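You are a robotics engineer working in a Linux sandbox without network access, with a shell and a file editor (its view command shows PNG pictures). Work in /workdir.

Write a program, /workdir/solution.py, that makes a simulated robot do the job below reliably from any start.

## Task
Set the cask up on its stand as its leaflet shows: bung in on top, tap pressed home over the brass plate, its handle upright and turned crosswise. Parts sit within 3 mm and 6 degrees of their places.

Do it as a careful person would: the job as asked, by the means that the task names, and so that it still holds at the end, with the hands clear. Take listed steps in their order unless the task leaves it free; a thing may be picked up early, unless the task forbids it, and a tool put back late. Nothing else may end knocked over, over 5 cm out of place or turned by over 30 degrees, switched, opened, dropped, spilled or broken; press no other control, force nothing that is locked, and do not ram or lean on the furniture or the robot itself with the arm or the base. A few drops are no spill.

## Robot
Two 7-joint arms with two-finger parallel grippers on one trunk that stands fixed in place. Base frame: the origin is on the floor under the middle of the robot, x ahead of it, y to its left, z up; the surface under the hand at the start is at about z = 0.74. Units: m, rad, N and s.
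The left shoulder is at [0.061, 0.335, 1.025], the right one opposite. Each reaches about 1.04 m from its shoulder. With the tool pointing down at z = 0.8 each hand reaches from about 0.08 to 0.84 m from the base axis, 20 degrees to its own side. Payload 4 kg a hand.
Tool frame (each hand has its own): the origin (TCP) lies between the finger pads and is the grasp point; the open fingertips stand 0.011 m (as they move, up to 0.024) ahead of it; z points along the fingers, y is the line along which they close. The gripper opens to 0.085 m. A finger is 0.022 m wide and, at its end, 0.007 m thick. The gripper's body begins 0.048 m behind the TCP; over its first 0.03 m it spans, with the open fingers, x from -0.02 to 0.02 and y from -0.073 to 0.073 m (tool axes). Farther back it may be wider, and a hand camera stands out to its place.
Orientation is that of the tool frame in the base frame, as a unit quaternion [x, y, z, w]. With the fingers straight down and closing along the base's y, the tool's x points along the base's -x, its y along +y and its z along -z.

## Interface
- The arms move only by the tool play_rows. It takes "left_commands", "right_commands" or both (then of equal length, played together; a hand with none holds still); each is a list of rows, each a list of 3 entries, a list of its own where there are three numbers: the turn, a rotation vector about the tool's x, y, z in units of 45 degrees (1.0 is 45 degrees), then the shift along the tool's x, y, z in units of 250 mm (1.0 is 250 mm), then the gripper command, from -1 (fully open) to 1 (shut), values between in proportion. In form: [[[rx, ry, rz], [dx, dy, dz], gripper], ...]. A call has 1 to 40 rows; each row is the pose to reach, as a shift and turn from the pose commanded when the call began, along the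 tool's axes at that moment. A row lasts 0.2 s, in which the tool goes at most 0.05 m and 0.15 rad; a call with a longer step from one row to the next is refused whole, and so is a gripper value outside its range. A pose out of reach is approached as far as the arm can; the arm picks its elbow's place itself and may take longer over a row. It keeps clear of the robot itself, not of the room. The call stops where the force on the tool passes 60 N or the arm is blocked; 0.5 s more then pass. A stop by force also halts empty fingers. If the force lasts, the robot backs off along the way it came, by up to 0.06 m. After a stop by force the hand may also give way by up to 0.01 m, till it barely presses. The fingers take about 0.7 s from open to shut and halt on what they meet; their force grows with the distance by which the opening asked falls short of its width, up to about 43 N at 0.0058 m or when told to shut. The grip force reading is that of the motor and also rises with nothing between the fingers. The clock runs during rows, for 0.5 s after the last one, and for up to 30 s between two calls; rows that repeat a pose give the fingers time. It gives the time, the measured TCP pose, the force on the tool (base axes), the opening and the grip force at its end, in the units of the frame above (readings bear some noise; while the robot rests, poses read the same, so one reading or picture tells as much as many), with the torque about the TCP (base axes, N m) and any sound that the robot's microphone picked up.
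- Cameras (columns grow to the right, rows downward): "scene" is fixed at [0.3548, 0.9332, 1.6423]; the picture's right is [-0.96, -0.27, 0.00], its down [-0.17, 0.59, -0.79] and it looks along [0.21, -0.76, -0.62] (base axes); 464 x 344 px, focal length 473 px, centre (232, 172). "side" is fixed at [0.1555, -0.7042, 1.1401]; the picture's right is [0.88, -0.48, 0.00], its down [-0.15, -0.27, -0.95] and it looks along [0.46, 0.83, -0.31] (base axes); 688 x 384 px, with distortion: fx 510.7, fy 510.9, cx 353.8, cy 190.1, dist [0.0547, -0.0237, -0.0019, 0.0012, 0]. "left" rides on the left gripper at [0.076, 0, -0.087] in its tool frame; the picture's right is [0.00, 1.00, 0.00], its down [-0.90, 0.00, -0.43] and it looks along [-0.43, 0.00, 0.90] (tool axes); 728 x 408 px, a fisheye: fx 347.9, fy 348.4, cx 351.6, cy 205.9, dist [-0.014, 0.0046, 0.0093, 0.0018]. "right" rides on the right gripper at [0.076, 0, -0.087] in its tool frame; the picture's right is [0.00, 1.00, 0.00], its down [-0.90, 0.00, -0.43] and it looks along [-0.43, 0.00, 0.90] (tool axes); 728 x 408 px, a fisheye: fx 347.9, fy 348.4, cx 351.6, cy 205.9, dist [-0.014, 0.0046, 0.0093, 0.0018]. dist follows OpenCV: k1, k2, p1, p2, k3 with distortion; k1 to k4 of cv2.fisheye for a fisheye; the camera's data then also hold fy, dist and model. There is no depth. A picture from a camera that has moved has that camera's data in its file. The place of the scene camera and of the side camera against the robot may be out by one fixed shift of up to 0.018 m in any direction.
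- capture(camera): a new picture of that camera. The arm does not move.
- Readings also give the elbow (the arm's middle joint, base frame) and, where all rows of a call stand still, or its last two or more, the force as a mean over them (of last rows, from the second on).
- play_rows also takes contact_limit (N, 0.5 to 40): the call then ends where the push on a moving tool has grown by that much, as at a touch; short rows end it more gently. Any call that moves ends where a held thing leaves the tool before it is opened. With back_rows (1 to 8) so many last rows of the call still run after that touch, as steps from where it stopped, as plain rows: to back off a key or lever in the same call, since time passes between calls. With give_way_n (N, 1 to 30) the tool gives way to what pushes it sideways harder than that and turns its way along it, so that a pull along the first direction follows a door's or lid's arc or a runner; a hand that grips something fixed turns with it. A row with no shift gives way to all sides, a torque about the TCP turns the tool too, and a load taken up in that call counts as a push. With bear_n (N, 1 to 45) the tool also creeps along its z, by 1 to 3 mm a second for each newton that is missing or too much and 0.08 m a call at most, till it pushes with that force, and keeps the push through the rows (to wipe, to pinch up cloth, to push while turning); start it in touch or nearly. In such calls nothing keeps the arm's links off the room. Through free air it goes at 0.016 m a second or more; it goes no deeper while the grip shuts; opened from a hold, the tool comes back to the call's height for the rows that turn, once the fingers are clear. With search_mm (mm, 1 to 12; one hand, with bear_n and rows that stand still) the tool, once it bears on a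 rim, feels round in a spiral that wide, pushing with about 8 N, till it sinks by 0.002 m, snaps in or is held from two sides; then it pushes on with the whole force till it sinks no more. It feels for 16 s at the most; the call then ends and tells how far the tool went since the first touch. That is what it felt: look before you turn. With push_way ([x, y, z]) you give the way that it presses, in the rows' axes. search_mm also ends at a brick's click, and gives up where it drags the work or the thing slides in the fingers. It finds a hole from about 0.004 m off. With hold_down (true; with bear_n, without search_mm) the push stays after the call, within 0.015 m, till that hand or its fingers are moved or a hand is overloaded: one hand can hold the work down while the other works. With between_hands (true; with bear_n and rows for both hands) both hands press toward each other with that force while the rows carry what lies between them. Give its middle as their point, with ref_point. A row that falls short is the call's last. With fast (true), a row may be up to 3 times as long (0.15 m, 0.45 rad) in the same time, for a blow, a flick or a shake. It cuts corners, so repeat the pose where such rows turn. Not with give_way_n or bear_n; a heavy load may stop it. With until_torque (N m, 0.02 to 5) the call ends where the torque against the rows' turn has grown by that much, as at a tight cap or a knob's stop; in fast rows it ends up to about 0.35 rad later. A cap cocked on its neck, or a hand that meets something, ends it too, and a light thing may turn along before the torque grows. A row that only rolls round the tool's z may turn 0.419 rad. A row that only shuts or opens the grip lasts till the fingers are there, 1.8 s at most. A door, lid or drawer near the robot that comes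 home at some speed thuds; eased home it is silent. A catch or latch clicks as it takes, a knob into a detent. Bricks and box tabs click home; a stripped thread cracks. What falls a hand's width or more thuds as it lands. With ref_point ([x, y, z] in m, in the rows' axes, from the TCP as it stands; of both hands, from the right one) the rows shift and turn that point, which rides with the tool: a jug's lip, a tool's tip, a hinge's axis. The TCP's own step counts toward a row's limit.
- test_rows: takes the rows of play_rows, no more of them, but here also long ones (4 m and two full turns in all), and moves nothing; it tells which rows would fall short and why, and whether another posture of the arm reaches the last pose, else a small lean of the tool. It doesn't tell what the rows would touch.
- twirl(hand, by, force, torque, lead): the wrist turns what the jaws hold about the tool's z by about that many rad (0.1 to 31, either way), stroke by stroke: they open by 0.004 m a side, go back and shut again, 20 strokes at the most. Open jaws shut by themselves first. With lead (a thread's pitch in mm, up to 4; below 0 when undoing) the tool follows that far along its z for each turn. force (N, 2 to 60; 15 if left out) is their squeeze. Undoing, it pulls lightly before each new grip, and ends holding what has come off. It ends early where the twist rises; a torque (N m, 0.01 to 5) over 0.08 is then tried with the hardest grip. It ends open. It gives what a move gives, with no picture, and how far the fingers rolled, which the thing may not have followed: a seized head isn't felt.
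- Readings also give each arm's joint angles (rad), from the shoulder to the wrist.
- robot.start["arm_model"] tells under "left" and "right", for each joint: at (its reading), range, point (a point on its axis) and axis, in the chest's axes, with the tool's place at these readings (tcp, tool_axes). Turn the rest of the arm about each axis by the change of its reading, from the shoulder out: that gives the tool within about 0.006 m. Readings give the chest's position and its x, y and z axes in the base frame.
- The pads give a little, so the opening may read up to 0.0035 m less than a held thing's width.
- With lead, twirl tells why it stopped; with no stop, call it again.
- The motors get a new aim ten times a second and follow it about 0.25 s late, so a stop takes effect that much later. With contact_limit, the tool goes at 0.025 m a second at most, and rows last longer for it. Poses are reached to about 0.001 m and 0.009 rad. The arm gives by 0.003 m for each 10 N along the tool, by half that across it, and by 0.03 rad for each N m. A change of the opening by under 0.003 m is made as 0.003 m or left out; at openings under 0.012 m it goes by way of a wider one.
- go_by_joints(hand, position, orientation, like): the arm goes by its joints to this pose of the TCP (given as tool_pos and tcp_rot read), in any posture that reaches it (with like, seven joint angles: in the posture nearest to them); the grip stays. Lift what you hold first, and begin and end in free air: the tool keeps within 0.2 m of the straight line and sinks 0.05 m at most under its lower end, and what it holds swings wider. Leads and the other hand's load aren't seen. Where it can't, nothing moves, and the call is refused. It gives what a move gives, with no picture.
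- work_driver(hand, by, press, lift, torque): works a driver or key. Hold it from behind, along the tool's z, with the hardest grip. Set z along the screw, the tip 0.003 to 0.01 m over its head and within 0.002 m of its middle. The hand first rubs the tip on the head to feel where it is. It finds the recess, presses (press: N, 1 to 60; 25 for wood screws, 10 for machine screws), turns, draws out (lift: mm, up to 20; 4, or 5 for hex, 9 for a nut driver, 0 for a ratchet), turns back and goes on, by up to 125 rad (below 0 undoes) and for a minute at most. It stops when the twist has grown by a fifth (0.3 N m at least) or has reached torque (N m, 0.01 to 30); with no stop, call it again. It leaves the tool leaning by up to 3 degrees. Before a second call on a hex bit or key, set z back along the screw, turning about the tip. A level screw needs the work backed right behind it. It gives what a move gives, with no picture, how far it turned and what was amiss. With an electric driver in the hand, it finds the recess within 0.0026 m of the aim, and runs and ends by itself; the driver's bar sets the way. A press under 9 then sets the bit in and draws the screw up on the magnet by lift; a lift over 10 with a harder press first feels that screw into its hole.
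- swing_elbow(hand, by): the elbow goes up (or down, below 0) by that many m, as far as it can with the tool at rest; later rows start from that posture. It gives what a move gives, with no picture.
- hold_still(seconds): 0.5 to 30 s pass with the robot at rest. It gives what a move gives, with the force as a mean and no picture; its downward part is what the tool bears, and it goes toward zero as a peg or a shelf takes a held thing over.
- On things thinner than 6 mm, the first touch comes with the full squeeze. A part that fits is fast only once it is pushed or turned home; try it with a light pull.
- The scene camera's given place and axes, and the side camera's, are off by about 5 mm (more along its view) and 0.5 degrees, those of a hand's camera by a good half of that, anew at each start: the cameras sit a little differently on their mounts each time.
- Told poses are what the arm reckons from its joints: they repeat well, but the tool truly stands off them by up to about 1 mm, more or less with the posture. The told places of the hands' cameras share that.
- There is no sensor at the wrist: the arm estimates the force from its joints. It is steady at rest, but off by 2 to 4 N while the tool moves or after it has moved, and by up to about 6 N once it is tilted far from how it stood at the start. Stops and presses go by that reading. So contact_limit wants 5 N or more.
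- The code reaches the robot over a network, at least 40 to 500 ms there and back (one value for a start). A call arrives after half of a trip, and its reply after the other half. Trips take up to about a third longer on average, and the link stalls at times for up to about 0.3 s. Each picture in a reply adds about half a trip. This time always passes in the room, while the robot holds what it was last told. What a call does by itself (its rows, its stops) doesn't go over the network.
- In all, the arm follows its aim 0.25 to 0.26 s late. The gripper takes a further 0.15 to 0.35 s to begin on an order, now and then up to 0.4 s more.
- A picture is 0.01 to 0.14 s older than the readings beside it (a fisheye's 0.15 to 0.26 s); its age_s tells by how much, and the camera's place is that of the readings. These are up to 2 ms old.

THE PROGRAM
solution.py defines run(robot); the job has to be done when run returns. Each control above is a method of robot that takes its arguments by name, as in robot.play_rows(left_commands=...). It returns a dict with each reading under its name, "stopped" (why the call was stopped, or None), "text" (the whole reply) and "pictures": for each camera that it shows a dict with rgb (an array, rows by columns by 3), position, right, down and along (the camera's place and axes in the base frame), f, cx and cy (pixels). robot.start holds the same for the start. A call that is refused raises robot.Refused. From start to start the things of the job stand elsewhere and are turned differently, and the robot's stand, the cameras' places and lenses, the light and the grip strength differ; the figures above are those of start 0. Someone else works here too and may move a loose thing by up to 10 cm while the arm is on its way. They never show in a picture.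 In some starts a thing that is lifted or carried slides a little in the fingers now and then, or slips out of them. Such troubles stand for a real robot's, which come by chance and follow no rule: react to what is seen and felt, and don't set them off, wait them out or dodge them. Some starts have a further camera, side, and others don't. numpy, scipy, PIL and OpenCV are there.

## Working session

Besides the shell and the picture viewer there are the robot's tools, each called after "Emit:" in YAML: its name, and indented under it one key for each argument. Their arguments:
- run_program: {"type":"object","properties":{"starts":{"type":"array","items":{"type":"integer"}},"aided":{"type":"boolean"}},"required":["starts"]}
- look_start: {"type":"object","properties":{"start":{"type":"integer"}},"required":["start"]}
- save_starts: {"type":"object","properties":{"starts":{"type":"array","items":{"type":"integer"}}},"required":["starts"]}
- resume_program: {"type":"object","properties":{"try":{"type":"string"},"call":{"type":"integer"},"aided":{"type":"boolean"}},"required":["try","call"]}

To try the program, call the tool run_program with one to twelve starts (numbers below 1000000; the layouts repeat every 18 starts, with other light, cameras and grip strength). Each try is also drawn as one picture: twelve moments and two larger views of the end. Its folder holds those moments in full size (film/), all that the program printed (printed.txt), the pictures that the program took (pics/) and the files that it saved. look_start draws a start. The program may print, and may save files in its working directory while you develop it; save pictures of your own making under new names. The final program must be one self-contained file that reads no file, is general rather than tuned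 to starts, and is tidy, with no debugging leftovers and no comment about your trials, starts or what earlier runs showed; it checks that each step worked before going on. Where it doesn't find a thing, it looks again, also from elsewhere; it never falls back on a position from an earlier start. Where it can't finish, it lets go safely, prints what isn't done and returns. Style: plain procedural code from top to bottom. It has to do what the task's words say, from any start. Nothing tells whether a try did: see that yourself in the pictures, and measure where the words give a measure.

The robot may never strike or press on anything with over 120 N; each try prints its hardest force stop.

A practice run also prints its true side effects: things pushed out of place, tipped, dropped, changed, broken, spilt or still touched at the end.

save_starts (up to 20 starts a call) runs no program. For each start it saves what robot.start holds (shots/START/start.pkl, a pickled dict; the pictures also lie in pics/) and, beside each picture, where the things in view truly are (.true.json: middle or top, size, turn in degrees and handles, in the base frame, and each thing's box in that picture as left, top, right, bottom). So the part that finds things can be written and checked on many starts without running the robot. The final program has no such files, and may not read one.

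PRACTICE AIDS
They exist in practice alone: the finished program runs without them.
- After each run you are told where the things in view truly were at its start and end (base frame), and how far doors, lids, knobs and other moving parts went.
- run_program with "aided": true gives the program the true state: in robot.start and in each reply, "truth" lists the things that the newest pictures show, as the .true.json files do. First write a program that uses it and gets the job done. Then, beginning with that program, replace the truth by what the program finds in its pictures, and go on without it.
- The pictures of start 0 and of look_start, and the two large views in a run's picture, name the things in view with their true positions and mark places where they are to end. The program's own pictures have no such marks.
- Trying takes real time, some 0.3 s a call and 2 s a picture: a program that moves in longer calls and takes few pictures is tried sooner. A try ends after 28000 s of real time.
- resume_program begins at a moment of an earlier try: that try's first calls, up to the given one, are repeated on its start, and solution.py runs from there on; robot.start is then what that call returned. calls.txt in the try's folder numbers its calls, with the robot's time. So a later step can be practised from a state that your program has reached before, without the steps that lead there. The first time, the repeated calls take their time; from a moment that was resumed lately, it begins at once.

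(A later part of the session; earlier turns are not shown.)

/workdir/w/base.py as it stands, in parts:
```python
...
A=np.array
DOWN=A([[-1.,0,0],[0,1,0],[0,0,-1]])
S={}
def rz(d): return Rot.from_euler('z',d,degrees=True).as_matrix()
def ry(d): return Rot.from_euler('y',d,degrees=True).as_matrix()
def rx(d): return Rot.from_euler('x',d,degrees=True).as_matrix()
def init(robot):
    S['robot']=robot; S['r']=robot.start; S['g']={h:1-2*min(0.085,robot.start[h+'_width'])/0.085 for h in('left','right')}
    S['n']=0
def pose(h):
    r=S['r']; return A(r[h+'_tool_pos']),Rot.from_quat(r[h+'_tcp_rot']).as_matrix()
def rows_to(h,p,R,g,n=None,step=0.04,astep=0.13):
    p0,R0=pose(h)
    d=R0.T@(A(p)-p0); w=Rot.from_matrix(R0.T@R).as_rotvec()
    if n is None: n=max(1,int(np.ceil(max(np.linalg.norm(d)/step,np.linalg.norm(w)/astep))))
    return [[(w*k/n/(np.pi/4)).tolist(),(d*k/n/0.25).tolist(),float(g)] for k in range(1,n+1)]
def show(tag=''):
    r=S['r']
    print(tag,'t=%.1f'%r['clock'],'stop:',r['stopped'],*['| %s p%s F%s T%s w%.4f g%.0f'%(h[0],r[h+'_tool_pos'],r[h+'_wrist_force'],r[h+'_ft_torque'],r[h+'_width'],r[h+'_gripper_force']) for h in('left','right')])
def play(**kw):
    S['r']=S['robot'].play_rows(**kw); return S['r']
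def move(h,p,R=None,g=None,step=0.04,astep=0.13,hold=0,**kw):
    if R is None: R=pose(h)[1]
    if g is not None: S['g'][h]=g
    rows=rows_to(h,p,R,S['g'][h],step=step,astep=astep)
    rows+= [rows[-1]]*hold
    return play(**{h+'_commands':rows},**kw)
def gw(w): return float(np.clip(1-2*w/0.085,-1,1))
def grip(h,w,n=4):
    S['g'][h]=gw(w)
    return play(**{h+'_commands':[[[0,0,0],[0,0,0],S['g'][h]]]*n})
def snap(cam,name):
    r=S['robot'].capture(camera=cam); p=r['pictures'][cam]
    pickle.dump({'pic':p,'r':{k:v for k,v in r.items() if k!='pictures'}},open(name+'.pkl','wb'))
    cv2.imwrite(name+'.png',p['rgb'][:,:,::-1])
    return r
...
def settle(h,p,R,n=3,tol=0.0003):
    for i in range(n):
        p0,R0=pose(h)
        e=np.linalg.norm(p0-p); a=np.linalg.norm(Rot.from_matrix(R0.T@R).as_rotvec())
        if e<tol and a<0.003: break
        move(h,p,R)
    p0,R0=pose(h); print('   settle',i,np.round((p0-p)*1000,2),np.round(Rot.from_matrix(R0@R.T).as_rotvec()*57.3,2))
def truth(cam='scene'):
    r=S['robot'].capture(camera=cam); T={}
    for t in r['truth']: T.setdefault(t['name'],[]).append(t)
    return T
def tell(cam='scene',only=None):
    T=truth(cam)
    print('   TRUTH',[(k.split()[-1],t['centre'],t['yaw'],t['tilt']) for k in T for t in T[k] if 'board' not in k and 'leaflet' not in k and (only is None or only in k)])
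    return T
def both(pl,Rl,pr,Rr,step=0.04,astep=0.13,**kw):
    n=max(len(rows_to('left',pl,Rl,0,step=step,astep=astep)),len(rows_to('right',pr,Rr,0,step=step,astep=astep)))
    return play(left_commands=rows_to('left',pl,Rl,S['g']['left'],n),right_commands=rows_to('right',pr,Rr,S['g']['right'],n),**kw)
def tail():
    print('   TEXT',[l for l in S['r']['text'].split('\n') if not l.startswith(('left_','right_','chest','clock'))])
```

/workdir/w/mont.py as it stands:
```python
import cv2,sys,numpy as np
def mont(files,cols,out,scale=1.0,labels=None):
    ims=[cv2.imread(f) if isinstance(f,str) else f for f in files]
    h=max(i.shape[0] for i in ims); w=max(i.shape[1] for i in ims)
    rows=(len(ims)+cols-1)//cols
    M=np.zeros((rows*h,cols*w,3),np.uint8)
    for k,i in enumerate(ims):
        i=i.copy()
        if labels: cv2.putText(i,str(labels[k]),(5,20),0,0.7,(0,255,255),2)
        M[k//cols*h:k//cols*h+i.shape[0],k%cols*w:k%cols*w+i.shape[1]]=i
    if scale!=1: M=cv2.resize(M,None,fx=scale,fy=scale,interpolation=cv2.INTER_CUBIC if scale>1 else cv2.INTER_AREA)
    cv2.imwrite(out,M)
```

View /workdir/w/m1.png

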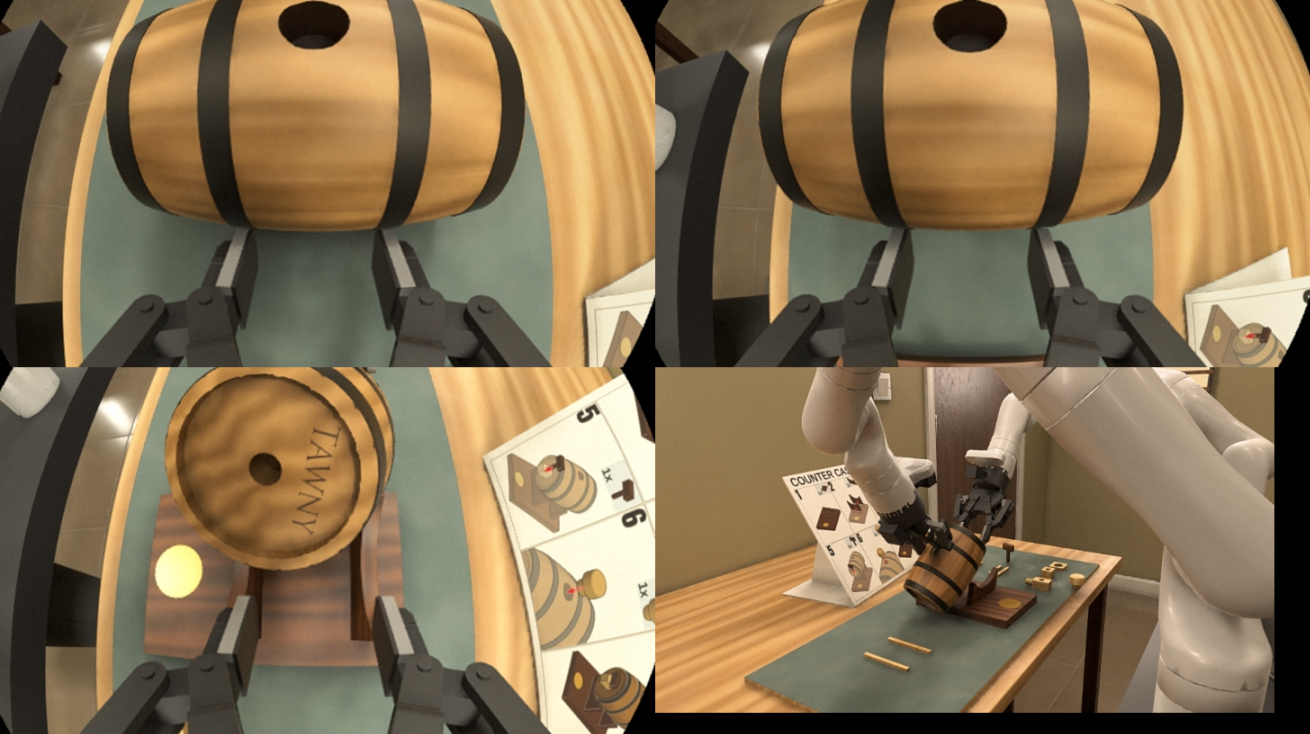

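```bash
cd /workdir; cat > w/e3.py <<'E'
def run(robot):
    init(robot)
    c=A([0.509,0.27,0.803]); B=A([0.507,0.054,0.759])
    t=35; Rr=rx(t)@rz(-90)@DOWN; Rl=rx(-t)@rz(90)@DOWN
    S['g']={'left':gw(0.03),'right':gw(0.03)}
    both(c+[0,0.085,0.03],Rl,c+[0,-0.085,0.03],Rr,step=0.02); show('near')
    h='right'; tgt=c+[0,-0.085,0.02]
    for i in range(7):
        p,R=pose(h); d=R.T@(tgt-p); w=Rot.from_matrix(R.T@Rr).as_rotvec()/(np.pi/4); up=R.T@A([0,0,0.005])
        play(right_commands=[[w.tolist(),((d+up*k)/0.25).tolist(),S['g'][h]] for k in (1,1,0.5,0,0)])
        p,R=pose(h); print('cycle',np.round((p-tgt)*1000,2),np.round(Rot.from_matrix(R@Rr.T).as_rotvec()*57.3,2),S['r'][h+'_wrist_force'])
    both(c+[0,0.076,-0.012],Rl,c+[0,-0.076,-0.012],Rr,step=0.01); show('near'); snap('right','k1r')
    z=lambda h,n:[[[0,0,0],[0,0,0],S['g'][h]]]*n
    def carry(d,n,F=20):
        pr,R=pose('right'); pl,L=pose('left')
        ref=(R.T@((pl+pr)/2-pr)).tolist()
        play(left_commands=rows_to('left',pl+d,L,S['g']['left'],n),right_commands=rows_to('right',pr+d,R,S['g']['right'],n),bear_n=F,between_hands=True,ref_point=ref); show('carry')
    carry(A([0,0,0.]),12); snap('right','k2r'); tell('right','oak')
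    carry(A([0,0,0.085]),12); snap('right','k3r'); tell('right','oak')
    for k in range(3):
        carry(A([B[0]+0.03-c[0],B[1]-c[1],0])/3,10); tell('right','oak')
    snap('right','k4r'); snap('left','k4l'); snap('side','k4s')
    carry(A([0,0,-0.035]),10); snap('right','k5r'); tell('right')
    for k in range(4):
        carry(A([0,0,-0.004]),4); tell('right','oak')
    snap('right','k6r');snap('side','k6s')
E
cat w/base.py w/e3.py > solution.py; cat > w/pr.sh <<'E'
#!/bin/bash
d=$(ls -d /workdir/runs/$1*)
sed -e "s/\"[a-z]* joints allow a turn[^\"]*\",\? \?//g" -e 's/; the commanded pose[^|"]*//' -e '/TEXT \[\]/d' -e 's/stop: None //' -e 's/, / /g' $d/printed.txt
E
```

```text
(no output)
```

Emit:
resume_program:
  try: "003_start7"
  call: 67
  aided: true

```text
start 7: the program ran to its end; ended at 126 s after 38 calls; force stops 0; side effects: cask barrel is still touched; picture: runs/005_start7/film.png
truly, at the start (base frame, m): cask cradle middle [0.539, -0.15, 0.781], turned -90.0 degrees; cask cradle middle [0.614, -0.15, 0.781], turned -90.0 degrees; small oak cask middle [0.509, 0.27, 0.803], turned -90.0 degrees; tap handle middle [0.554, -0.23, 0.775], turned 157.0 degrees; wooden bung middle [0.345, -0.153, 0.765], turned 37.0 degrees; wooden cask tap middle [0.42, -0.11, 0.761], turned -90.0 degrees; cask plinth middle [0.509, 0.05, 0.759], turned -90.0 degrees; cask work board middle [0.509, 0.05, 0.756], turned -90.0 degrees; cask leaflet middle [0.842, -0.033, 0.873], turned -81.0 degrees
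truly, at the end (base frame, m): cask cradle middle [0.497, 0.054, 0.786], turned -90.0 degrees; cask cradle middle [0.577, 0.054, 0.786], turned -90.0 degrees; small oak cask middle [0.539, 0.054, 0.861], turned -90.0 degrees; tap handle middle [0.554, -0.23, 0.775], turned 157.0 degrees; wooden bung middle [0.345, -0.153, 0.765], turned 37.0 degrees; wooden cask tap middle [0.42, -0.11, 0.761], turned -90.0 degrees; cask plinth middle [0.507, 0.054, 0.759], turned -90.0 degrees; cask work board middle [0.509, 0.05, 0.756], turned -90.0 degrees; cask leaflet middle [0.842, -0.033, 0.873], turned -81.0 degrees
('cask', [0.511, 0.269, 0.818], -90.0, 89)]
carry t=109.1 stop: None | l p[0.5112, 0.3217, 0.8741] F[0.1, 19.0, -7.1] T[-0.22, -0.17, -0.16] w0.0303 g0 | r p[0.5134, 0.2197, 0.8706] F[-0.3, -20.7, -3.1] T[0.45, 0.04, 0.23] w0.0300 g0
   TRUTH [('cask', [0.512, 0.27, 0.91], -90.0, 89)]
carry t=111.8 stop: None | l p[0.5204, 0.2493, 0.8734] F[-1.1, 21.2, -5.1] T[-0.56, -0.17, -0.01] w0.0303 g1 | r p[0.5229, 0.1487, 0.8718] F[-1.0, -20.6, -2.1] T[0.36, -0.07, 0.29] w0.0300 g1
   TRUTH [('cask', [0.522, 0.199, 0.911], -90.0, 89)]
carry t=114.4 stop: None | l p[0.5295, 0.1771, 0.8733] F[-0.7, 20.0, -4.5] T[-0.26, -0.09, -0.09] w0.0303 g1 | r p[0.5321, 0.0765, 0.8721] F[-0.8, -20.7, -3.3] T[0.41, -0.05, 0.46] w0.0300 g1
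   TRUTH [('cask', [0.531, 0.127, 0.912], -90.0, 89)]
carry t=117.0 stop: None | l p[0.538, 0.1043, 0.8735] F[-1.2, 21.0, -4.9] T[-0.57, -0.05, -0.06] w0.0303 g1 | r p[0.5411, 0.0041, 0.8735] F[1.2, -19.6, -3.0] T[0.19, 0.06, 0.46] w0.0300 g0
   TRUTH [('cask', [0.54, 0.055, 0.912], -90.0, 89)]
carry t=119.9 stop: None | l p[0.5375, 0.1043, 0.8382] F[-1.1, 17.5, -3.1] T[-0.02, -0.22, -0.04] w0.0303 g1 | r p[0.5405, 0.0039, 0.8381] F[2.1, -20.0, -2.2] T[0.28, 0.32, 0.55] w0.0300 g1
   TRUTH [('cradle', [0.497, 0.054, 0.786], -90.0, 0), ('cradle', [0.577, 0.054, 0.786], -90.0, 0), ('cask', [0.539, 0.055, 0.877], -90.0, 89), ('handle', [0.554, -0.23, 0.775], 157.0, 0), ('bung', [0.345, -0.153, 0.765], 37.0, 0), ('tap', [0.42, -0.11, 0.761], -90.0, 90), ('plinth', [0.507, 0.054, 0.759], -90.0, 0)]
carry t=121.4 stop: None | l p[0.538, 0.1042, 0.8339] F[-1.3, 19.5, -3.0] T[-0.13, -0.19, -0.04] w0.0303 g0 | r p[0.541, 0.0038, 0.8339] F[1.2, -21.5, -3.3] T[0.36, -0.01, 0.5] w0.0300 g1
   TRUTH [('cask', [0.539, 0.054, 0.873], -90.0, 89)]
carry t=122.9 stop: None | l p[0.5381, 0.1044, 0.83] F[-1.0, 19.5, -2.1] T[-0.1, -0.19, -0.11] w0.0303 g0 | r p[0.5411, 0.0041, 0.8301] F[1.5, -21.6, -3.5] T[0.35, 0.04, 0.48] w0.0300 g1
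   TRUTH [('cask', [0.539, 0.054, 0.869], -90.0, 89)]
carry t=124.3 stop: None | l p[0.5381, 0.1046, 0.8259] F[-0.6, 19.4, -1.9] T[-0.09, -0.08, -0.27] w0.0303 g1 | r p[0.5406, 0.0043, 0.8258] F[0.6, -20.4, -3.6] T[0.33, -0.02, 0.5] w0.0300 g0
   TRUTH [('cask', [0.539, 0.055, 0.865], -90.0, 89)]
carry t=125.7 stop: None | l p[0.5379, 0.1042, 0.8223] F[0.5, 20.1, -3.6] T[-0.35, 0.09, -0.22] w0.0303 g1 | r p[0.5408, 0.0037, 0.8218] F[-0.2, -19.8, -3.7] T[0.55, -0.04, 0.62] w0.0300 g1
   TRUTH [('cask', [0.539, 0.054, 0.861], -90.0, 89)]
```

```bash
cd /workdir; w/pr.sh 005 | head -11; python3 -c "
import sys; sys.path.insert(0,'w')
from mont import *
d='runs/005_start7/'
mont([d+f'{i}.png' for i in ('k1r','k2r','k6r','k6s')],2,'w/m1.png',0.9)
"
```

```text
near t=90.5 | l p[0.5088 0.3547 0.8338] F[0.7 -0.3 -1.2] T[0.12 -0.01 0.03] w0.0303 g0 | r p[0.5089 0.1862 0.8335] F[0.2 -1.9 -1.5] T[0.19 0.03 0.24] w0.0300 g0
cycle [ 0.1 -0.8 -0.8] [ 0.38  0.   -0.  ] [1.6 -2.3 -1.4]
cycle [ 0.2 -0.1  0.4] [-0.03  0.1  -0.05] [1.3 -1.3 -0.7]
cycle [ 0.1 -0.2  0.3] [-0.03  0.1  -0.05] [0.6 -2.4 -1.2]
cycle [ 0.1 -0.1 -0.5] [-0.03  0.1  -0.05] [2.0 -0.5 -0.6]
cycle [-0.9 -0.2 -0. ] [ 0.15 -0.28  0.08] [1.3 -1.6 -1.9]
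cycle [0.8 0.9 0.5] [-0.1   0.18 -0.03] [-0.4 -1.5 -0.4]
cycle [-0.4  0.  -0. ] [-0.03  0.1  -0.05] [0.9 -1.7 -1.6]
near t=103.0 | l p[0.5089 0.346 0.7903] F[-1.1 -0.7 -0.2] T[0.19 -0.07 0.13] w0.0303 g0 | r p[0.5095 0.194 0.7908] F[2.2 -1.6 -1.0] T[0.09 0.17 0.35] w0.0300 g0
carry t=106.0 | l p[0.5103 0.327 0.7896] F[-0.5 13.3 -4.6] T[0.06 -0.07 -0.08] w0.0303 g1 | r p[0.5119 0.2142 0.7856] F[0.3 -14.6 -3.5] T[0.1 0.06 0.15] w0.0300 g1
   TRUTH [('cask' [0.511 0.269 0.818] -90.0 89)]
```

View /workdir/w/m1.png

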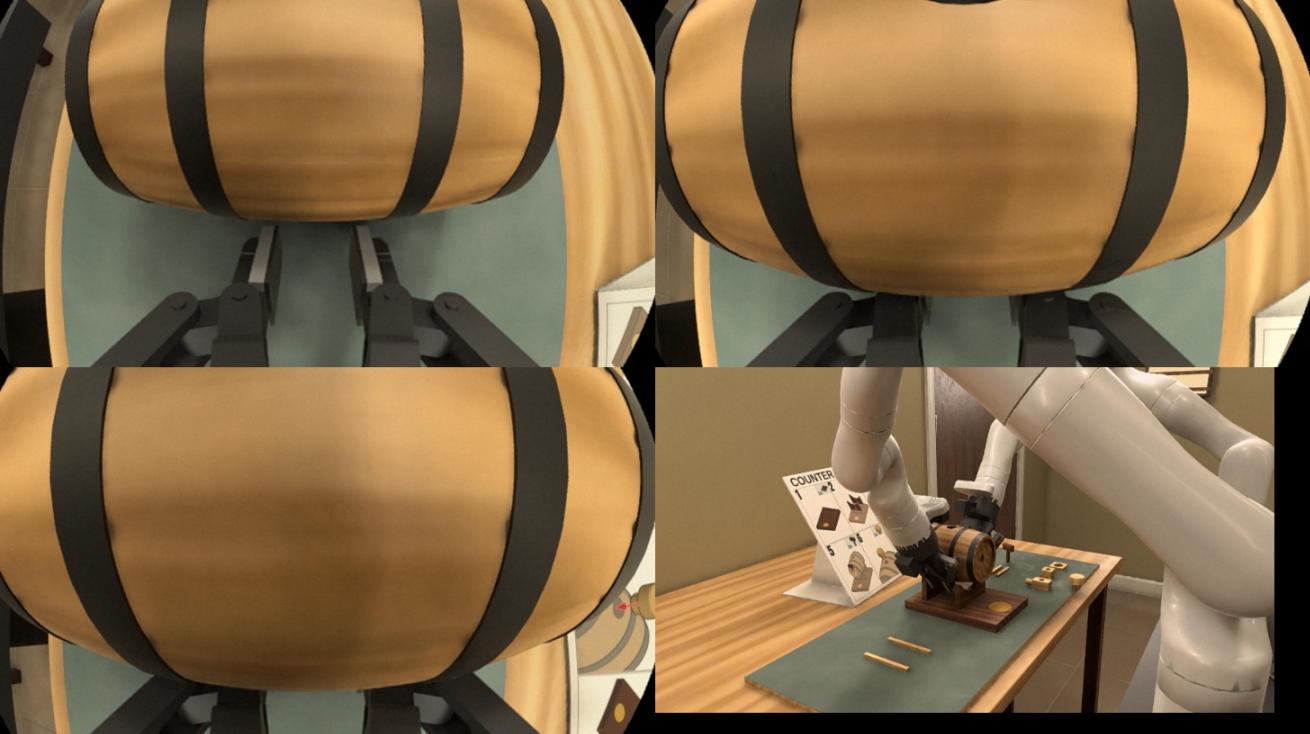

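```bash
cd /workdir; cat > w/e3.py <<'E'
def run(robot):
    init(robot)
    c=A([0.509,0.27,0.803]); B=A([0.507,0.054,0.759])
    t=37; Rr=rx(t)@rz(-90)@DOWN; Rl=rx(-t)@rz(90)@DOWN
    S['g']={'left':gw(0.04),'right':gw(0.04)}
    both(c+[0,0.083,0.03],Rl,c+[0,-0.083,0.03],Rr,step=0.02)
    both(c+[0,0.080,-0.004],Rl,c+[0,-0.080,-0.004],Rr,step=0.01)
    both(c+[0,0.074,-0.006],Rl,c+[0,-0.074,-0.006],Rr,step=0.005); show('near'); snap('right','k1r')
    def carry(d,n,F=20):
        pr,R=pose('right'); pl,L=pose('left')
        ref=(R.T@((pl+pr)/2-pr)).tolist()
        play(left_commands=rows_to('left',pl+d,L,S['g']['left'],n),right_commands=rows_to('right',pr+d,R,S['g']['right'],n),bear_n=F,between_hands=True,ref_point=ref); show('carry')
    carry(A([0,0,0.]),10); snap('right','k2r'); snap('left','k2l'); tell('right','oak')
    carry(A([0,0,0.085]),12); snap('right','k3r'); tell('right','oak')
    carry(A([B[0]+0.03-c[0],B[1]-c[1],0]),30); T=tell('right','oak')
    snap('right','k4r'); snap('left','k4l')
    k=A(T['small oak cask'][0]['centre'])
    carry(A([B[0]+0.03,B[1],0.85])-k,10); snap('right','k5r'); snap('left','k5l'); tell('right','oak')
    for k in range(4):
        carry(A([0,0,-0.003]),4); T=tell('right','oak')
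    snap('right','k6r');snap('side','k6s')
    pr,R=pose('right'); pl,L=pose('left')
    both(pl+[0,0.015,0],L,pr-[0,0.015,0],R,step=0.003); show('released'); T=tell('right'); snap('right','k7r'); snap('left','k7l')
    k=A(T['small oak cask'][0]['centre'])
    both(pl+[0,0.03,0.1],L,pr+[0,-0.03,0.1],R); snap('right','k8r'); snap('left','k8l')
    tp=A(T['wooden cask tap'][0]['centre']) if 'wooden cask tap' in T else A([0.42,-0.11,0.761])
    Rt=ry(-20)@DOWN; Rb=ry(25)@DOWN
    S['g']={'left':1,'right':gw(0.045)}
    both(k+[0.11,0,0.13],Rb,tp+[-0.03,0,0.12],Rt); show('apart'); snap('left','b0'); snap('right','t0')
    g=tp+[-0.022,0,0.0185]
    move('right',g+[0,0,0.04],Rt); snap('right','t1'); move('right',g,Rt,step=0.01); settle('right',g,Rt); snap('right','t2'); grip('right',0,3); show('grip'); snap('right','t3')
    move('right',g+[0,0,0.11],Rt,step=0.02); snap('right','t4')
    q=k+[-0.075-0.029-0.02,0,0]+(g-tp)
    move('right',[q[0],q[1],g[2]+0.11],Rt,step=0.02); snap('right','t5')
    move('right',q,Rt,step=0.01); settle('right',q,Rt); snap('right','t6'); tell('right')
    b=k+[0.07+0.02+0.012,0,0.017]
    move('left',b,Rb,step=0.02); show('behind'); snap('left','b1'); snap('side','b1s')
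    move('left',b-[0.02,0,0],Rb,step=0.002,contact_limit=5); show('touch'); snap('left','b2'); tell('left','oak')
E
cat w/base.py w/e3.py > solution.py
```

```text
(no output)
```

Emit:
resume_program:
  try: "003_start7"
  call: 67
  aided: true

```text
start 7: the program crashed; ended at 137 s after 62 calls; force stops 0; side effects: cask tap is still touched; picture: runs/006_start7/film.png
truly, at the start (base frame, m): cask cradle middle [0.539, -0.15, 0.781], turned -90.0 degrees; cask cradle middle [0.614, -0.15, 0.781], turned -90.0 degrees; small oak cask middle [0.509, 0.27, 0.803], turned -90.0 degrees; tap handle middle [0.554, -0.23, 0.775], turned 157.0 degrees; wooden bung middle [0.345, -0.153, 0.765], turned 37.0 degrees; wooden cask tap middle [0.42, -0.11, 0.761], turned -90.0 degrees; cask plinth middle [0.509, 0.05, 0.759], turned -90.0 degrees; cask work board middle [0.509, 0.05, 0.756], turned -90.0 degrees; cask leaflet middle [0.842, -0.033, 0.873], turned -81.0 degrees
truly, at the end (base frame, m): cask cradle middle [0.497, 0.053, 0.786], turned -90.0 degrees; cask cradle middle [0.577, 0.053, 0.786], turned -90.0 degrees; small oak cask middle [0.537, 0.053, 0.848], turned -90.0 degrees; tap handle middle [0.554, -0.23, 0.775], turned 157.0 degrees; wooden bung middle [0.345, -0.153, 0.765], turned 37.0 degrees; wooden cask tap middle [0.413, 0.053, 0.848], turned -90.0 degrees; cask plinth middle [0.507, 0.054, 0.759], turned -90.0 degrees; cask work board middle [0.509, 0.05, 0.756], turned -90.0 degrees; cask leaflet middle [0.842, -0.033, 0.873], turned -81.0 degrees
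-16.2, -5.1] T[0.03, 0.02, 0.39] w0.0399 g0
   TRUTH [('cask', [0.539, 0.052, 0.849], -90.0, 90)]
released t=116.3 stop: None | l p[0.5348, 0.1276, 0.8399] F[-0.1, -2.5, -0.5] T[0.35, -0.11, 0.02] w0.0405 g0 | r p[0.5352, -0.0145, 0.8305] F[0.9, 0.1, -2.5] T[0.14, -0.02, 0.25] w0.0399 g0
   TRUTH [('cradle', [0.497, 0.053, 0.786], -90.0, 0), ('cradle', [0.577, 0.053, 0.786], -90.0, 0), ('cask', [0.537, 0.053, 0.848], -90.0, 90), ('handle', [0.554, -0.23, 0.775], 157.0, 0), ('bung', [0.345, -0.153, 0.765], 37.0, 0), ('tap', [0.42, -0.11, 0.761], -90.0, 90), ('plinth', [0.507, 0.054, 0.759], -90.0, 0)]
apart t=120.7 stop: None | l p[0.6122, 0.0824, 0.965] F[-1.3, -0.3, -0.6] T[0.22, -0.13, 0.14] w0.0000 g30 | r p[0.432, -0.0895, 0.8947] F[0.6, -0.8, -1.6] T[0.11, 0.31, 0.16] w0.0447 g0
   settle 2 [0.5 0.1 0.6] [0.34 0.19 0.06]
grip t=128.0 stop: None | l p[0.6124, 0.0829, 0.9651] F[0.0, 1.0, -0.2] T[0.09, -0.09, 0.16] w0.0000 g30 | r p[0.3981, -0.1094, 0.78] F[-0.3, 0.5, -1.4] T[-0.15, -0.13, 0.23] w0.0219 g44
   settle 2 [0.  0.2 0.9] [0.32 0.19 0.17]
   TRUTH [('cradle', [0.497, 0.053, 0.786], -90.0, 0), ('cradle', [0.577, 0.053, 0.786], -90.0, 0), ('cask', [0.537, 0.053, 0.848], -90.0, 90), ('handle', [0.554, -0.23, 0.775], 157.0, 0), ('bung', [0.345, -0.153, 0.765], 37.0, 0), ('tap', [0.414, 0.053, 0.849], -90.0, 90), ('plinth', [0.507, 0.054, 0.759], -90.0, 0)]
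behind t=136.8 stop: None | l p[0.6129, 0.081, 0.9566] F[-1.0, -0.6, -1.5] T[0.17, -0.09, 0.06] w0.0000 g29 | r p[0.3909, 0.0531, 0.8671] F[1.1, 0.5, -1.1] T[-0.25, 0.23, 0.13] w0.0219 g44
Traceback (most recent call last):
  File "solution.py", line 99, in run
    move('left',b-[0.02,0,0],Rb,step=0.002,contact_limit=5); show('touch'); snap('left','b2'); tell('left','oak')
    ~~~~^^^^^^^^^^^^^^^^^^^^^^^^^^^^^^^^^^^^^^^^^^^^^^^^^^^
  File "solution.py", line 29, in move
    return play(**{h+'_commands':rows},**kw)
  File "solution.py", line 23, in play
    S['r']=S['robot'].play_rows(**kw); return S['r']
           ~~~~~~~~~~~~~~~~~~~~^^^^^^
Refused: the rows must be a list of 1 to 40 entries
```

```bash
cd /workdir; w/pr.sh 006 | head -18 | cut -c1-200; grep -n "" runs/006_start7/calls.txt | sed -n '95,112p' | tr '\n' ';'; python3 -c "
import sys; sys.path.insert(0,'w')
from mont import *
d='runs/006_start7/'
mont([d+f'{i}.png' for i in ('k4r','k7r','k8l','t3','t6','b1s')],2,'w/m1.png',0.9)
"
```

```text
near t=92.8 | l p[0.5084 0.344 0.7975] F[-1.9 1.3 -1.5] T[-0.18 -0.18 0.2] w0.0405 g0 | r p[0.5091 0.1958 0.7968] F[2.1 -2.2 -2.6] T[0.25 0.33 0.18] w0.0399 g0
carry t=95.4 | l p[0.5097 0.3413 0.7975] F[-3.7 19.4 0.1] T[-0.04 -0.12 -0.2] w0.0408 g2 | r p[0.5116 0.1995 0.7941] F[0.1 -19.7 0.4] T[-0.07 0.11 0.44] w0.0405 g2
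   TRUTH [('cask' [0.51 0.27 0.803] -90.0 90)]
carry t=98.6 | l p[0.5105 0.3409 0.8815] F[-1.3 17.8 -3.6] T[0.3 -0.04 -0.34] w0.0408 g2 | r p[0.513 0.1995 0.8749] F[2.0 -20.7 -5.8] T[-0.3 0.08 0.58] w0.0405 g2
   TRUTH [('cask' [0.511 0.269 0.885] -90.0 90)]
carry t=105.3 | l p[0.5373 0.1245 0.8854] F[-1.3 19.8 -0.6] T[0.18 -0.02 -0.32] w0.0408 g2 | r p[0.5395 -0.0161 0.8718] F[0.8 -20.0 -6.6] T[-0.22 -0.06 0.19] w0.0405 g2
   TRUTH [('cask' [0.538 0.052 0.885] -90.0 90)]
carry t=108.1 | l p[0.5368 0.126 0.8508] F[-4.3 19.6 -0.2] T[0.22 -0.38 -0.08] w0.0408 g2 | r p[0.5389 -0.0148 0.8376] F[3.2 -21.2 -6.7] T[-0.17 0.21 0.46] w0.0405 g2
   TRUTH [('cask' [0.537 0.053 0.851] -90.0 90)]
carry t=109.7 | l p[0.5366 0.1264 0.8484] F[-2.3 18.7 0.3] T[0.36 -0.19 -0.16] w0.0408 g2 | r p[0.5386 -0.0141 0.8345] F[1.9 -20.8 -6.1] T[-0.02 0.0 0.37] w0.0405 g1
   TRUTH [('cask' [0.537 0.054 0.848] -90.0 90)]
carry t=111.2 | l p[0.5371 0.1262 0.8473] F[-2.8 19.5 4.4] T[0.17 -0.21 -0.04] w0.0411 g3 | r p[0.539 -0.0143 0.834] F[1.8 -22.0 -0.9] T[0.14 0.18 0.4] w0.0405 g2
   TRUTH [('cask' [0.537 0.054 0.848] -90.0 90)]
carry t=112.6 | l p[0.5371 0.1259 0.8445] F[-2.6 17.4 4.3] T[0.23 -0.11 -0.05] w0.0408 g2 | r p[0.5387 -0.0134 0.8317] F[1.1 -17.9 -1.1] T[-0.1 0.03 0.45] w0.0405 g2
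   TRUTH [('cask' [0.537 0.054 0.848] -90.0 90)]
carry t=114.5 | l p[0.5369 0.1222 0.8381] F[-1.6 13.9 -3.3] T[0.37 -0.26 0.12] w0.0375 g0 | r p[0.5376 -0.0099 0.8272] F[1.6 -16.2 -5.1] T[0.03 0.02 0.39] w0.0399 g0
   TRUTH [('cask' [0.539 0.052 0.849] -90.0 90)]
released t=116.3 | l p[0.5348 0.1276 0.8399] F[-0.1 -2.5 -0.5] T[0.35 -0.11 0.02] w0.0405 g0 | r p[0.5352 -0.0145 0.8305] F[0.9 0.1 -2.5] T[0.14 -0.02 0.25] w0.0399 g0
95:95 114.6 s capture;96:96 114.7 s capture;97:97 116.3 s play_rows;98:98 116.3 s capture;99:99 116.4 s capture;100:100 116.5 s capture;101:101 117.8 s play_rows;102:102 117.9 s capture;103:103 118.0 s capture;104:104 120.7 s play_rows;105:105 120.7 s capture;106:106 120.8 s capture;107:107 122.2 s play_rows;108:108 122.3 s capture;109:109 124.0 s play_rows;110:110 124.7 s play_rows;111:111 125.4 s play_rows;112:112 126.2 s play_rows;
```

View /workdir/w/m1.png

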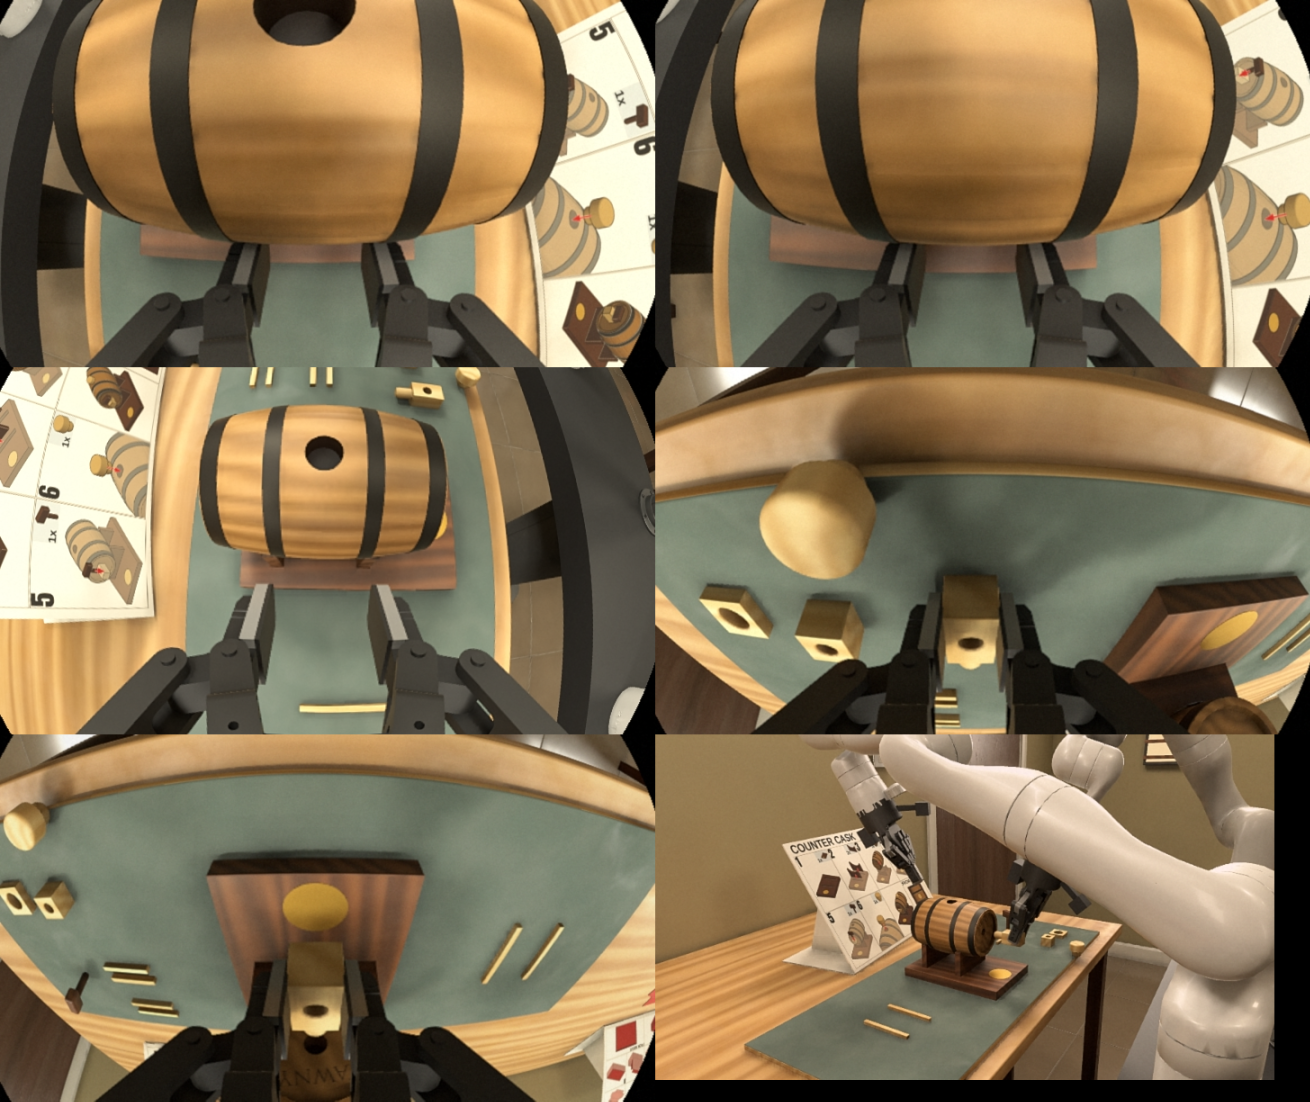

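```bash
cd /workdir; cat > w/e3.py <<'E'
def run(robot):
    init(robot)
    k=A([0.537,0.053,0.848]); tp=A([0.42,-0.11,0.761])
    Rt=ry(-10)@DOWN; Rb=rx(-35)@ry(8)@DOWN
    S['g']={'left':gw(0.076),'right':gw(0.045)}
    zb=Rb[:,2]; tip=k+[0.075,0,0]; b=tip-Rb@A([0.011,0,0.014])
    both(b+[0.015,0,0]-zb*0.1,Rb,tp+[-0.02,0,0.1],Rt); show('apart'); snap('left','b0'); snap('right','t0')
    g=tp+[-0.021,0,0.0175]
    move('right',g,Rt,step=0.01); settle('right',g,Rt); snap('right','t2'); grip('right',0,3); show('grip'); snap('right','t3')
    off=pose('right')[0]-tp
    move('right',g+[0,0,0.09],Rt,step=0.02); snap('right','t4')
    q=k+[-0.070-0.029-0.004,0,0]+off
    move('right',q-[0.02,0,0],Rt,step=0.02); snap('right','t5')
    move('right',q,Rt,step=0.01); settle('right',q,Rt,5); snap('right','t6'); tell('right')
    move('left',b+[0.01,0,0],Rb,step=0.02); show('behind'); snap('left','b1'); snap('side','b1s')
    move('left',b+[0.0005,0,0],Rb,step=0.003); show('touch'); snap('left','b2'); tell('left','oak')
    bx=pose('left')[0]
    for i in range(20):
        pl,L=pose('left'); pr,R=pose('right')
        dl=A([np.clip(bx[0]-pl[0],-0.003,0),0,0]); dr=A([0.002,0,0])
        play(left_commands=[[[0,0,0],(L.T@dl/0.25).tolist(),S['g']['left']]]*2,right_commands=[[[0,0,0],(R.T@dr/0.25).tolist(),1]]*2)
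        show('push'); tail()
        if i%3==2: 
            T=truth('right'); print([T[n][0]['centre'] for n in('small oak cask','wooden cask tap')])
        if S['r']['right_wrist_force'][0]<-45: break
    snap('right','t7'); snap('left','b3'); snap('side','b3s'); tell('right')
E
cat w/base.py w/e3.py > solution.py
```

```text
(no output)
```

Emit:
resume_program:
  try: "006_start7"
  call: 103
  aided: true

```text
start 7: the program ran to its end; ended at 160 s after 58 calls; force stops 0; side effects: cask barrel is still touched; cask tap is still touched; picture: runs/007_start7/film.png
truly, at the start (base frame, m): cask cradle middle [0.539, -0.15, 0.781], turned -90.0 degrees; cask cradle middle [0.614, -0.15, 0.781], turned -90.0 degrees; small oak cask middle [0.509, 0.27, 0.803], turned -90.0 degrees; tap handle middle [0.554, -0.23, 0.775], turned 157.0 degrees; wooden bung middle [0.345, -0.153, 0.765], turned 37.0 degrees; wooden cask tap middle [0.42, -0.11, 0.761], turned -90.0 degrees; cask plinth middle [0.509, 0.05, 0.759], turned -90.0 degrees; cask work board middle [0.509, 0.05, 0.756], turned -90.0 degrees; cask leaflet middle [0.842, -0.033, 0.873], turned -81.0 degrees
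truly, at the end (base frame, m): cask cradle middle [0.498, 0.054, 0.786], turned -90.0 degrees; cask cradle middle [0.578, 0.054, 0.786], turned -90.0 degrees; small oak cask middle [0.539, 0.055, 0.848], turned -89.0 degrees; tap handle middle [0.554, -0.23, 0.775], turned 157.0 degrees; wooden bung middle [0.345, -0.153, 0.765], turned 37.0 degrees; wooden cask tap middle [0.46, 0.054, 0.847], turned -90.0 degrees; cask plinth middle [0.507, 0.054, 0.759], turned -90.0 degrees; cask work board middle [0.509, 0.05, 0.756], turned -90.0 degrees; cask leaflet middle [0.842, -0.033, 0.873], turned -81.0 degrees
 tool's z of: [0.698, -6.283]", "right joints allow a turn about the tool's z of: [6.109, -1.571]"]
push t=155.2 stop: None | l p[0.627, 0.0616, 0.8589] F[7.7, -0.7, -2.2] T[0.11, -0.3, 0.23] w0.0765 g0 | r p[0.4386, 0.0537, 0.8654] F[-11.0, -1.5, -0.6] T[-0.05, -0.1, 0.1] w0.0219 g44
   TEXT ["left joints allow a turn about the tool's z of: [0.698, -6.283]", "right joints allow a turn about the tool's z of: [6.109, -1.571]"]
[[0.539, 0.054, 0.848], [0.46, 0.053, 0.848]]
push t=156.2 stop: None | l p[0.627, 0.0621, 0.8589] F[10.6, -1.9, -2.8] T[0.15, -0.35, 0.25] w0.0765 g0 | r p[0.4388, 0.0539, 0.8654] F[-13.3, -1.7, -0.2] T[-0.08, 0.05, 0.12] w0.0219 g44
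   TEXT ["left joints allow a turn about the tool's z of: [0.698, -6.283]", "right joints allow a turn about the tool's z of: [6.109, -1.571]"]
push t=157.2 stop: None | l p[0.6269, 0.063, 0.8597] F[12.7, -2.5, -2.4] T[0.23, -0.48, 0.32] w0.0765 g0 | r p[0.4388, 0.0542, 0.8654] F[-15.8, -1.9, 0.2] T[-0.08, 0.05, 0.13] w0.0219 g44
   TEXT ["left joints allow a turn about the tool's z of: [0.698, -6.283]", "right joints allow a turn about the tool's z of: [6.109, -1.571]"]
push t=158.1 stop: None | l p[0.6265, 0.0638, 0.8601] F[17.2, -1.8, -2.8] T[0.19, -0.4, 0.34] w0.0765 g0 | r p[0.4386, 0.0543, 0.8656] F[-20.0, -2.9, 0.9] T[-0.04, 0.09, 0.11] w0.0219 g44
   TEXT ["left joints allow a turn about the tool's z of: [0.698, -6.283]", "right joints allow a turn about the tool's z of: [6.109, -1.571]"]
[[0.539, 0.055, 0.848], [0.46, 0.054, 0.847]]
push t=159.1 stop: None | l p[0.6263, 0.0641, 0.8603] F[19.7, -1.1, -3.6] T[0.03, -0.33, 0.32] w0.0765 g0 | r p[0.4386, 0.0546, 0.8655] F[-22.1, -3.9, 2.2] T[-0.06, 0.12, 0.0] w0.0219 g44
   TEXT ["left joints allow a turn about the tool's z of: [0.698, -6.283]", "right joints allow a turn about the tool's z of: [6.109, -1.571]"]
push t=160.1 stop: None | l p[0.6264, 0.0645, 0.8606] F[20.6, -1.0, -3.4] T[0.1, -0.41, 0.42] w0.0765 g0 | r p[0.439, 0.0545, 0.8656] F[-24.7, -3.4, 3.1] T[-0.21, 0.11, 0.0] w0.0219 g43
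   TEXT ["left joints allow a turn about the tool's z of: [0.698, -6.283]", "right joints allow a turn about the tool's z of: [6.109, -1.571]"]
   TRUTH [('cradle', [0.498, 0.054, 0.786], -90.0, 0), ('cradle', [0.578, 0.054, 0.786], -90.0, 0), ('cask', [0.539, 0.055, 0.848], -89.0, 91), ('handle', [0.554, -0.23, 0.775], 157.0, 0), ('bung', [0.345, -0.153, 0.765], 37.0, 0), ('tap', [0.46, 0.054, 0.847], -90.0, 89), ('plinth', [0.507, 0.054, 0.759], -90.0, 0)]
```

```bash
cd /workdir; sed -i 's/-e .\/TEXT \\\[\\\]\/d.//; s/\$d\/printed.txt/$d\/printed.txt | grep -v "TEXT \\[\\]"/' w/pr.sh; w/pr.sh 007 | sed -e 's/T\[[^]]*\]//g' -e 's/ w0[^|]*//g' | head -28 | cut -c1-200; python3 -c "
import sys; sys.path.insert(0,'w')
from mont import *
d='runs/007_start7/'
mont([d+f'{i}.png' for i in ('t6','t7','b3','b3s')],2,'w/m1.png',0.9)
"
```

```text
apart t=121.4 | l p[0.6534 0.1168 0.9383] F[-0.6 -0.3 -1.0] | r p[0.4002 -0.1103 0.8612] F[0.2 -0.6 -1.2] 
   settle 2 [ 0.2 -0.9  0. ] [-0.35 -0.1   0.08]
grip t=128.1 | l p[0.6533 0.1166 0.9387] F[-0.2 0.1 -1.0] | r p[0.399 -0.1105 0.7786] F[0.7 0.3 -1.6] 
   settle 4 [-0.   0.4 -0.2] [-0.57 -0.21 -0.05]
   TRUTH [('cradle' [0.497 0.053 0.786] -90.0 0) ('cradle' [0.577 0.053 0.786] -90.0 0) ('cask' [0.537 0.053 0.848] -90.0 90) ('handle' [0.554 -0.23 0.775] 157.0 0) ('bung' [0.345 -0.153 0.765] 37.0 0
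behind t=138.9 | l p[0.6356 0.0597 0.8574] F[-1.0 0.3 -1.6] | r p[0.4129 0.0528 0.8654] F[0.6 -1.2 -1.0] 
touch t=140.4 | l p[0.6249 0.0608 0.8592] F[0.9 0.5 -1.3] | r p[0.413 0.0527 0.8653] F[0.7 -1.1 -0.9] 
   TRUTH [('cask' [0.537 0.053 0.848] -90.0 90)]
push t=141.7 | l p[0.6248 0.0607 0.8592] F[0.6 0.6 -0.7] | r p[0.415 0.053 0.8656] F[0.6 1.0 -1.2] 
push t=142.6 | l p[0.6247 0.0607 0.8591] F[0.8 0.5 -0.8] | r p[0.417 0.0528 0.8656] F[-0.2 0.0 -2.1] 
push t=143.6 | l p[0.6247 0.0606 0.8591] F[0.4 0.8 -0.8] | r p[0.4191 0.0527 0.8658] F[0.4 -0.3 -1.7] 
[[0.537 0.053 0.848] [0.441 0.052 0.848]]
push t=144.6 | l p[0.6247 0.0606 0.8591] F[0.2 0.7 -0.7] | r p[0.4209 0.053 0.8657] F[0.5 -1.2 -1.8] 
push t=145.5 | l p[0.6247 0.0606 0.8591] F[0.1 0.6 -1.0] | r p[0.423 0.0528 0.8657] F[-0.2 0.3 -1.9] 
push t=146.5 | l p[0.6247 0.0606 0.8591] F[0.2 0.6 -0.9] | r p[0.425 0.0529 0.8657] F[0.4 -1.1 -3.1] 
[[0.537 0.053 0.848] [0.447 0.053 0.848]]
push t=147.5 | l p[0.6247 0.0606 0.8591] F[0.2 0.4 -0.8] | r p[0.427 0.0528 0.8657] F[0.4 0.4 -1.4] 
push t=148.4 | l p[0.6247 0.0606 0.8591] F[0.1 0.6 -0.9] | r p[0.4293 0.0532 0.8656] F[-0.1 -0.4 -1.5] 
push t=149.4 | l p[0.6247 0.0606 0.8591] F[0.0 0.4 -0.9] | r p[0.4307 0.0529 0.8657] F[-0.5 -0.1 -1.5] 
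[[0.537 0.053 0.848] [0.452 0.053 0.848]]
push t=150.4 | l p[0.6247 0.0606 0.8591] F[0.1 0.9 -0.9] | r p[0.4329 0.053 0.8658] F[0.3 0.0 -1.2] 
push t=151.3 | l p[0.6247 0.0606 0.8591] F[0.2 0.7 -0.7] | r p[0.435 0.0528 0.8655] F[0.8 0.4 -1.2] 
push t=152.3 | l p[0.625 0.0607 0.8591] F[1.1 0.4 -1.1] | r p[0.4365 0.053 0.8657] F[-1.3 -1.4 -0.9] 
[[0.537 0.053 0.848] [0.458 0.053 0.848]]
push t=153.3 | l p[0.6256 0.0607 0.8589] F[3.0 0.4 -1.1] | r p[0.4372 0.0528 0.8657] F[-2.8 -1.3 0.0] 
push t=154.3 | l p[0.6269 0.0611 0.8589] F[4.8 0.8 -0.1] | r p[0.4383 0.0531 0.8654] F[-5.9 -0.4 -1.0] 
push t=155.2 | l p[0.627 0.0616 0.8589] F[7.7 -0.7 -2.2] | r p[0.4386 0.0537 0.8654] F[-11.0 -1.5 -0.6] 
[[0.539 0.054 0.848] [0.46 0.053 0.848]]
```

View /workdir/w/m1.png

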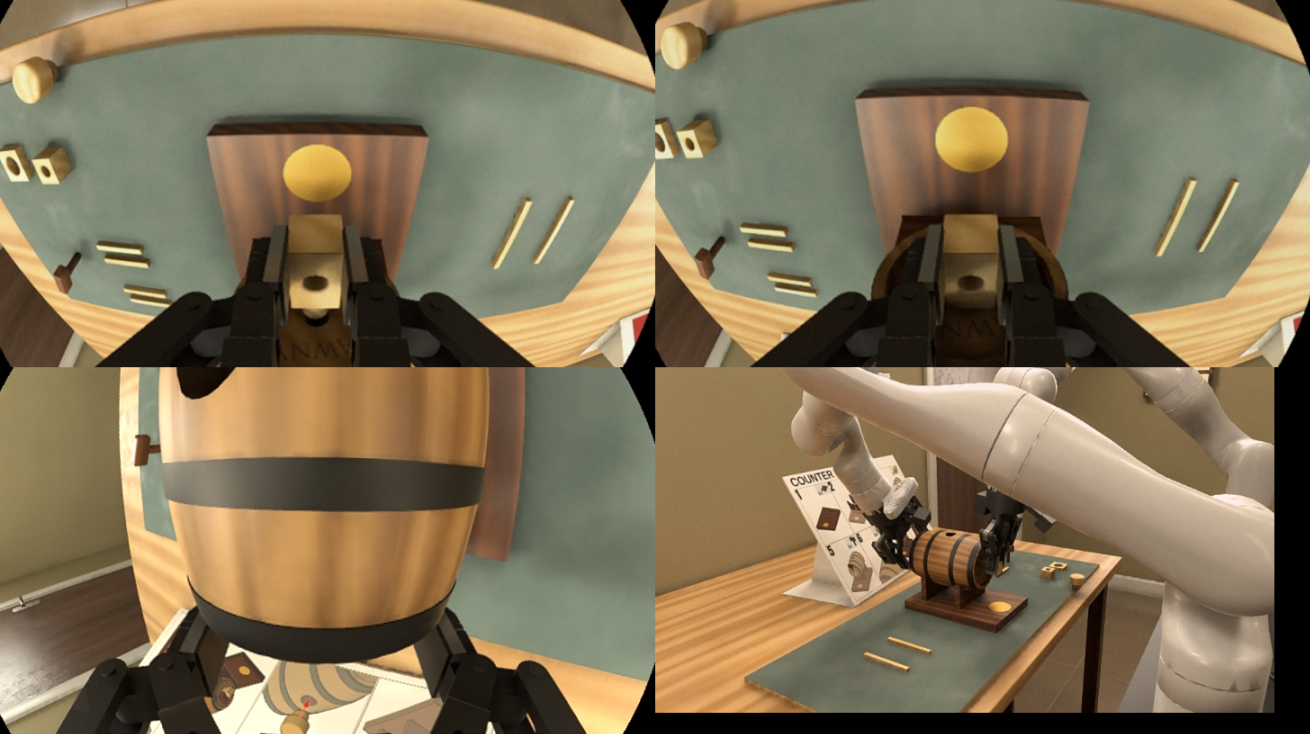

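```bash
cd /workdir; tail -1 runs/007_start7/calls.txt; cat > w/e3.py <<'E'
def run(robot):
    init(robot); S['g']['right']=1
    def sh(tag):
        r=S['r']; T=truth('right'); print(tag,r['left_tool_pos'],r['left_wrist_force'],r['right_tool_pos'],r['right_wrist_force'],r['stopped'],[T[n][0]['centre'] for n in('small oak cask','wooden cask tap') if n in T],[l for l in r['text'].split('\n') if not l.startswith(('left','right','chest','clock'))])
    def step(a,b,n=3):
        pl,L=pose('left'); pr,R=pose('right')
        play(left_commands=[[[0,0,0],(L.T@A([a,0,0])*k/n/0.25).tolist(),S['g']['left']] for k in range(1,n+1)],right_commands=[[[0,0,0],(R.T@A([b,0,0])*k/n/0.25).tolist(),1] for k in range(1,n+1)])
    step(0.012,-0.012,6); sh('relax')
    for i in range(3):
        step(0,-0.003); sh('pull')
    step(0,0.009); sh('back')
    step(-0.012,0.012,6); sh('load')
    for i in range(5):
        step(-0.003,0.003); sh('push')
        if S['r']['right_wrist_force'][0]<-47: break
    snap('right','t8')
    n=0.012+0.003*(i+1)
    step(n,-n,10); sh('relax')
    for i in range(3):
        step(0,-0.003); sh('pull')
    step(0,0.009); sh('back')
E
cat w/base.py w/e3.py > solution.py
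```

```text
161 160.4 s capture
```

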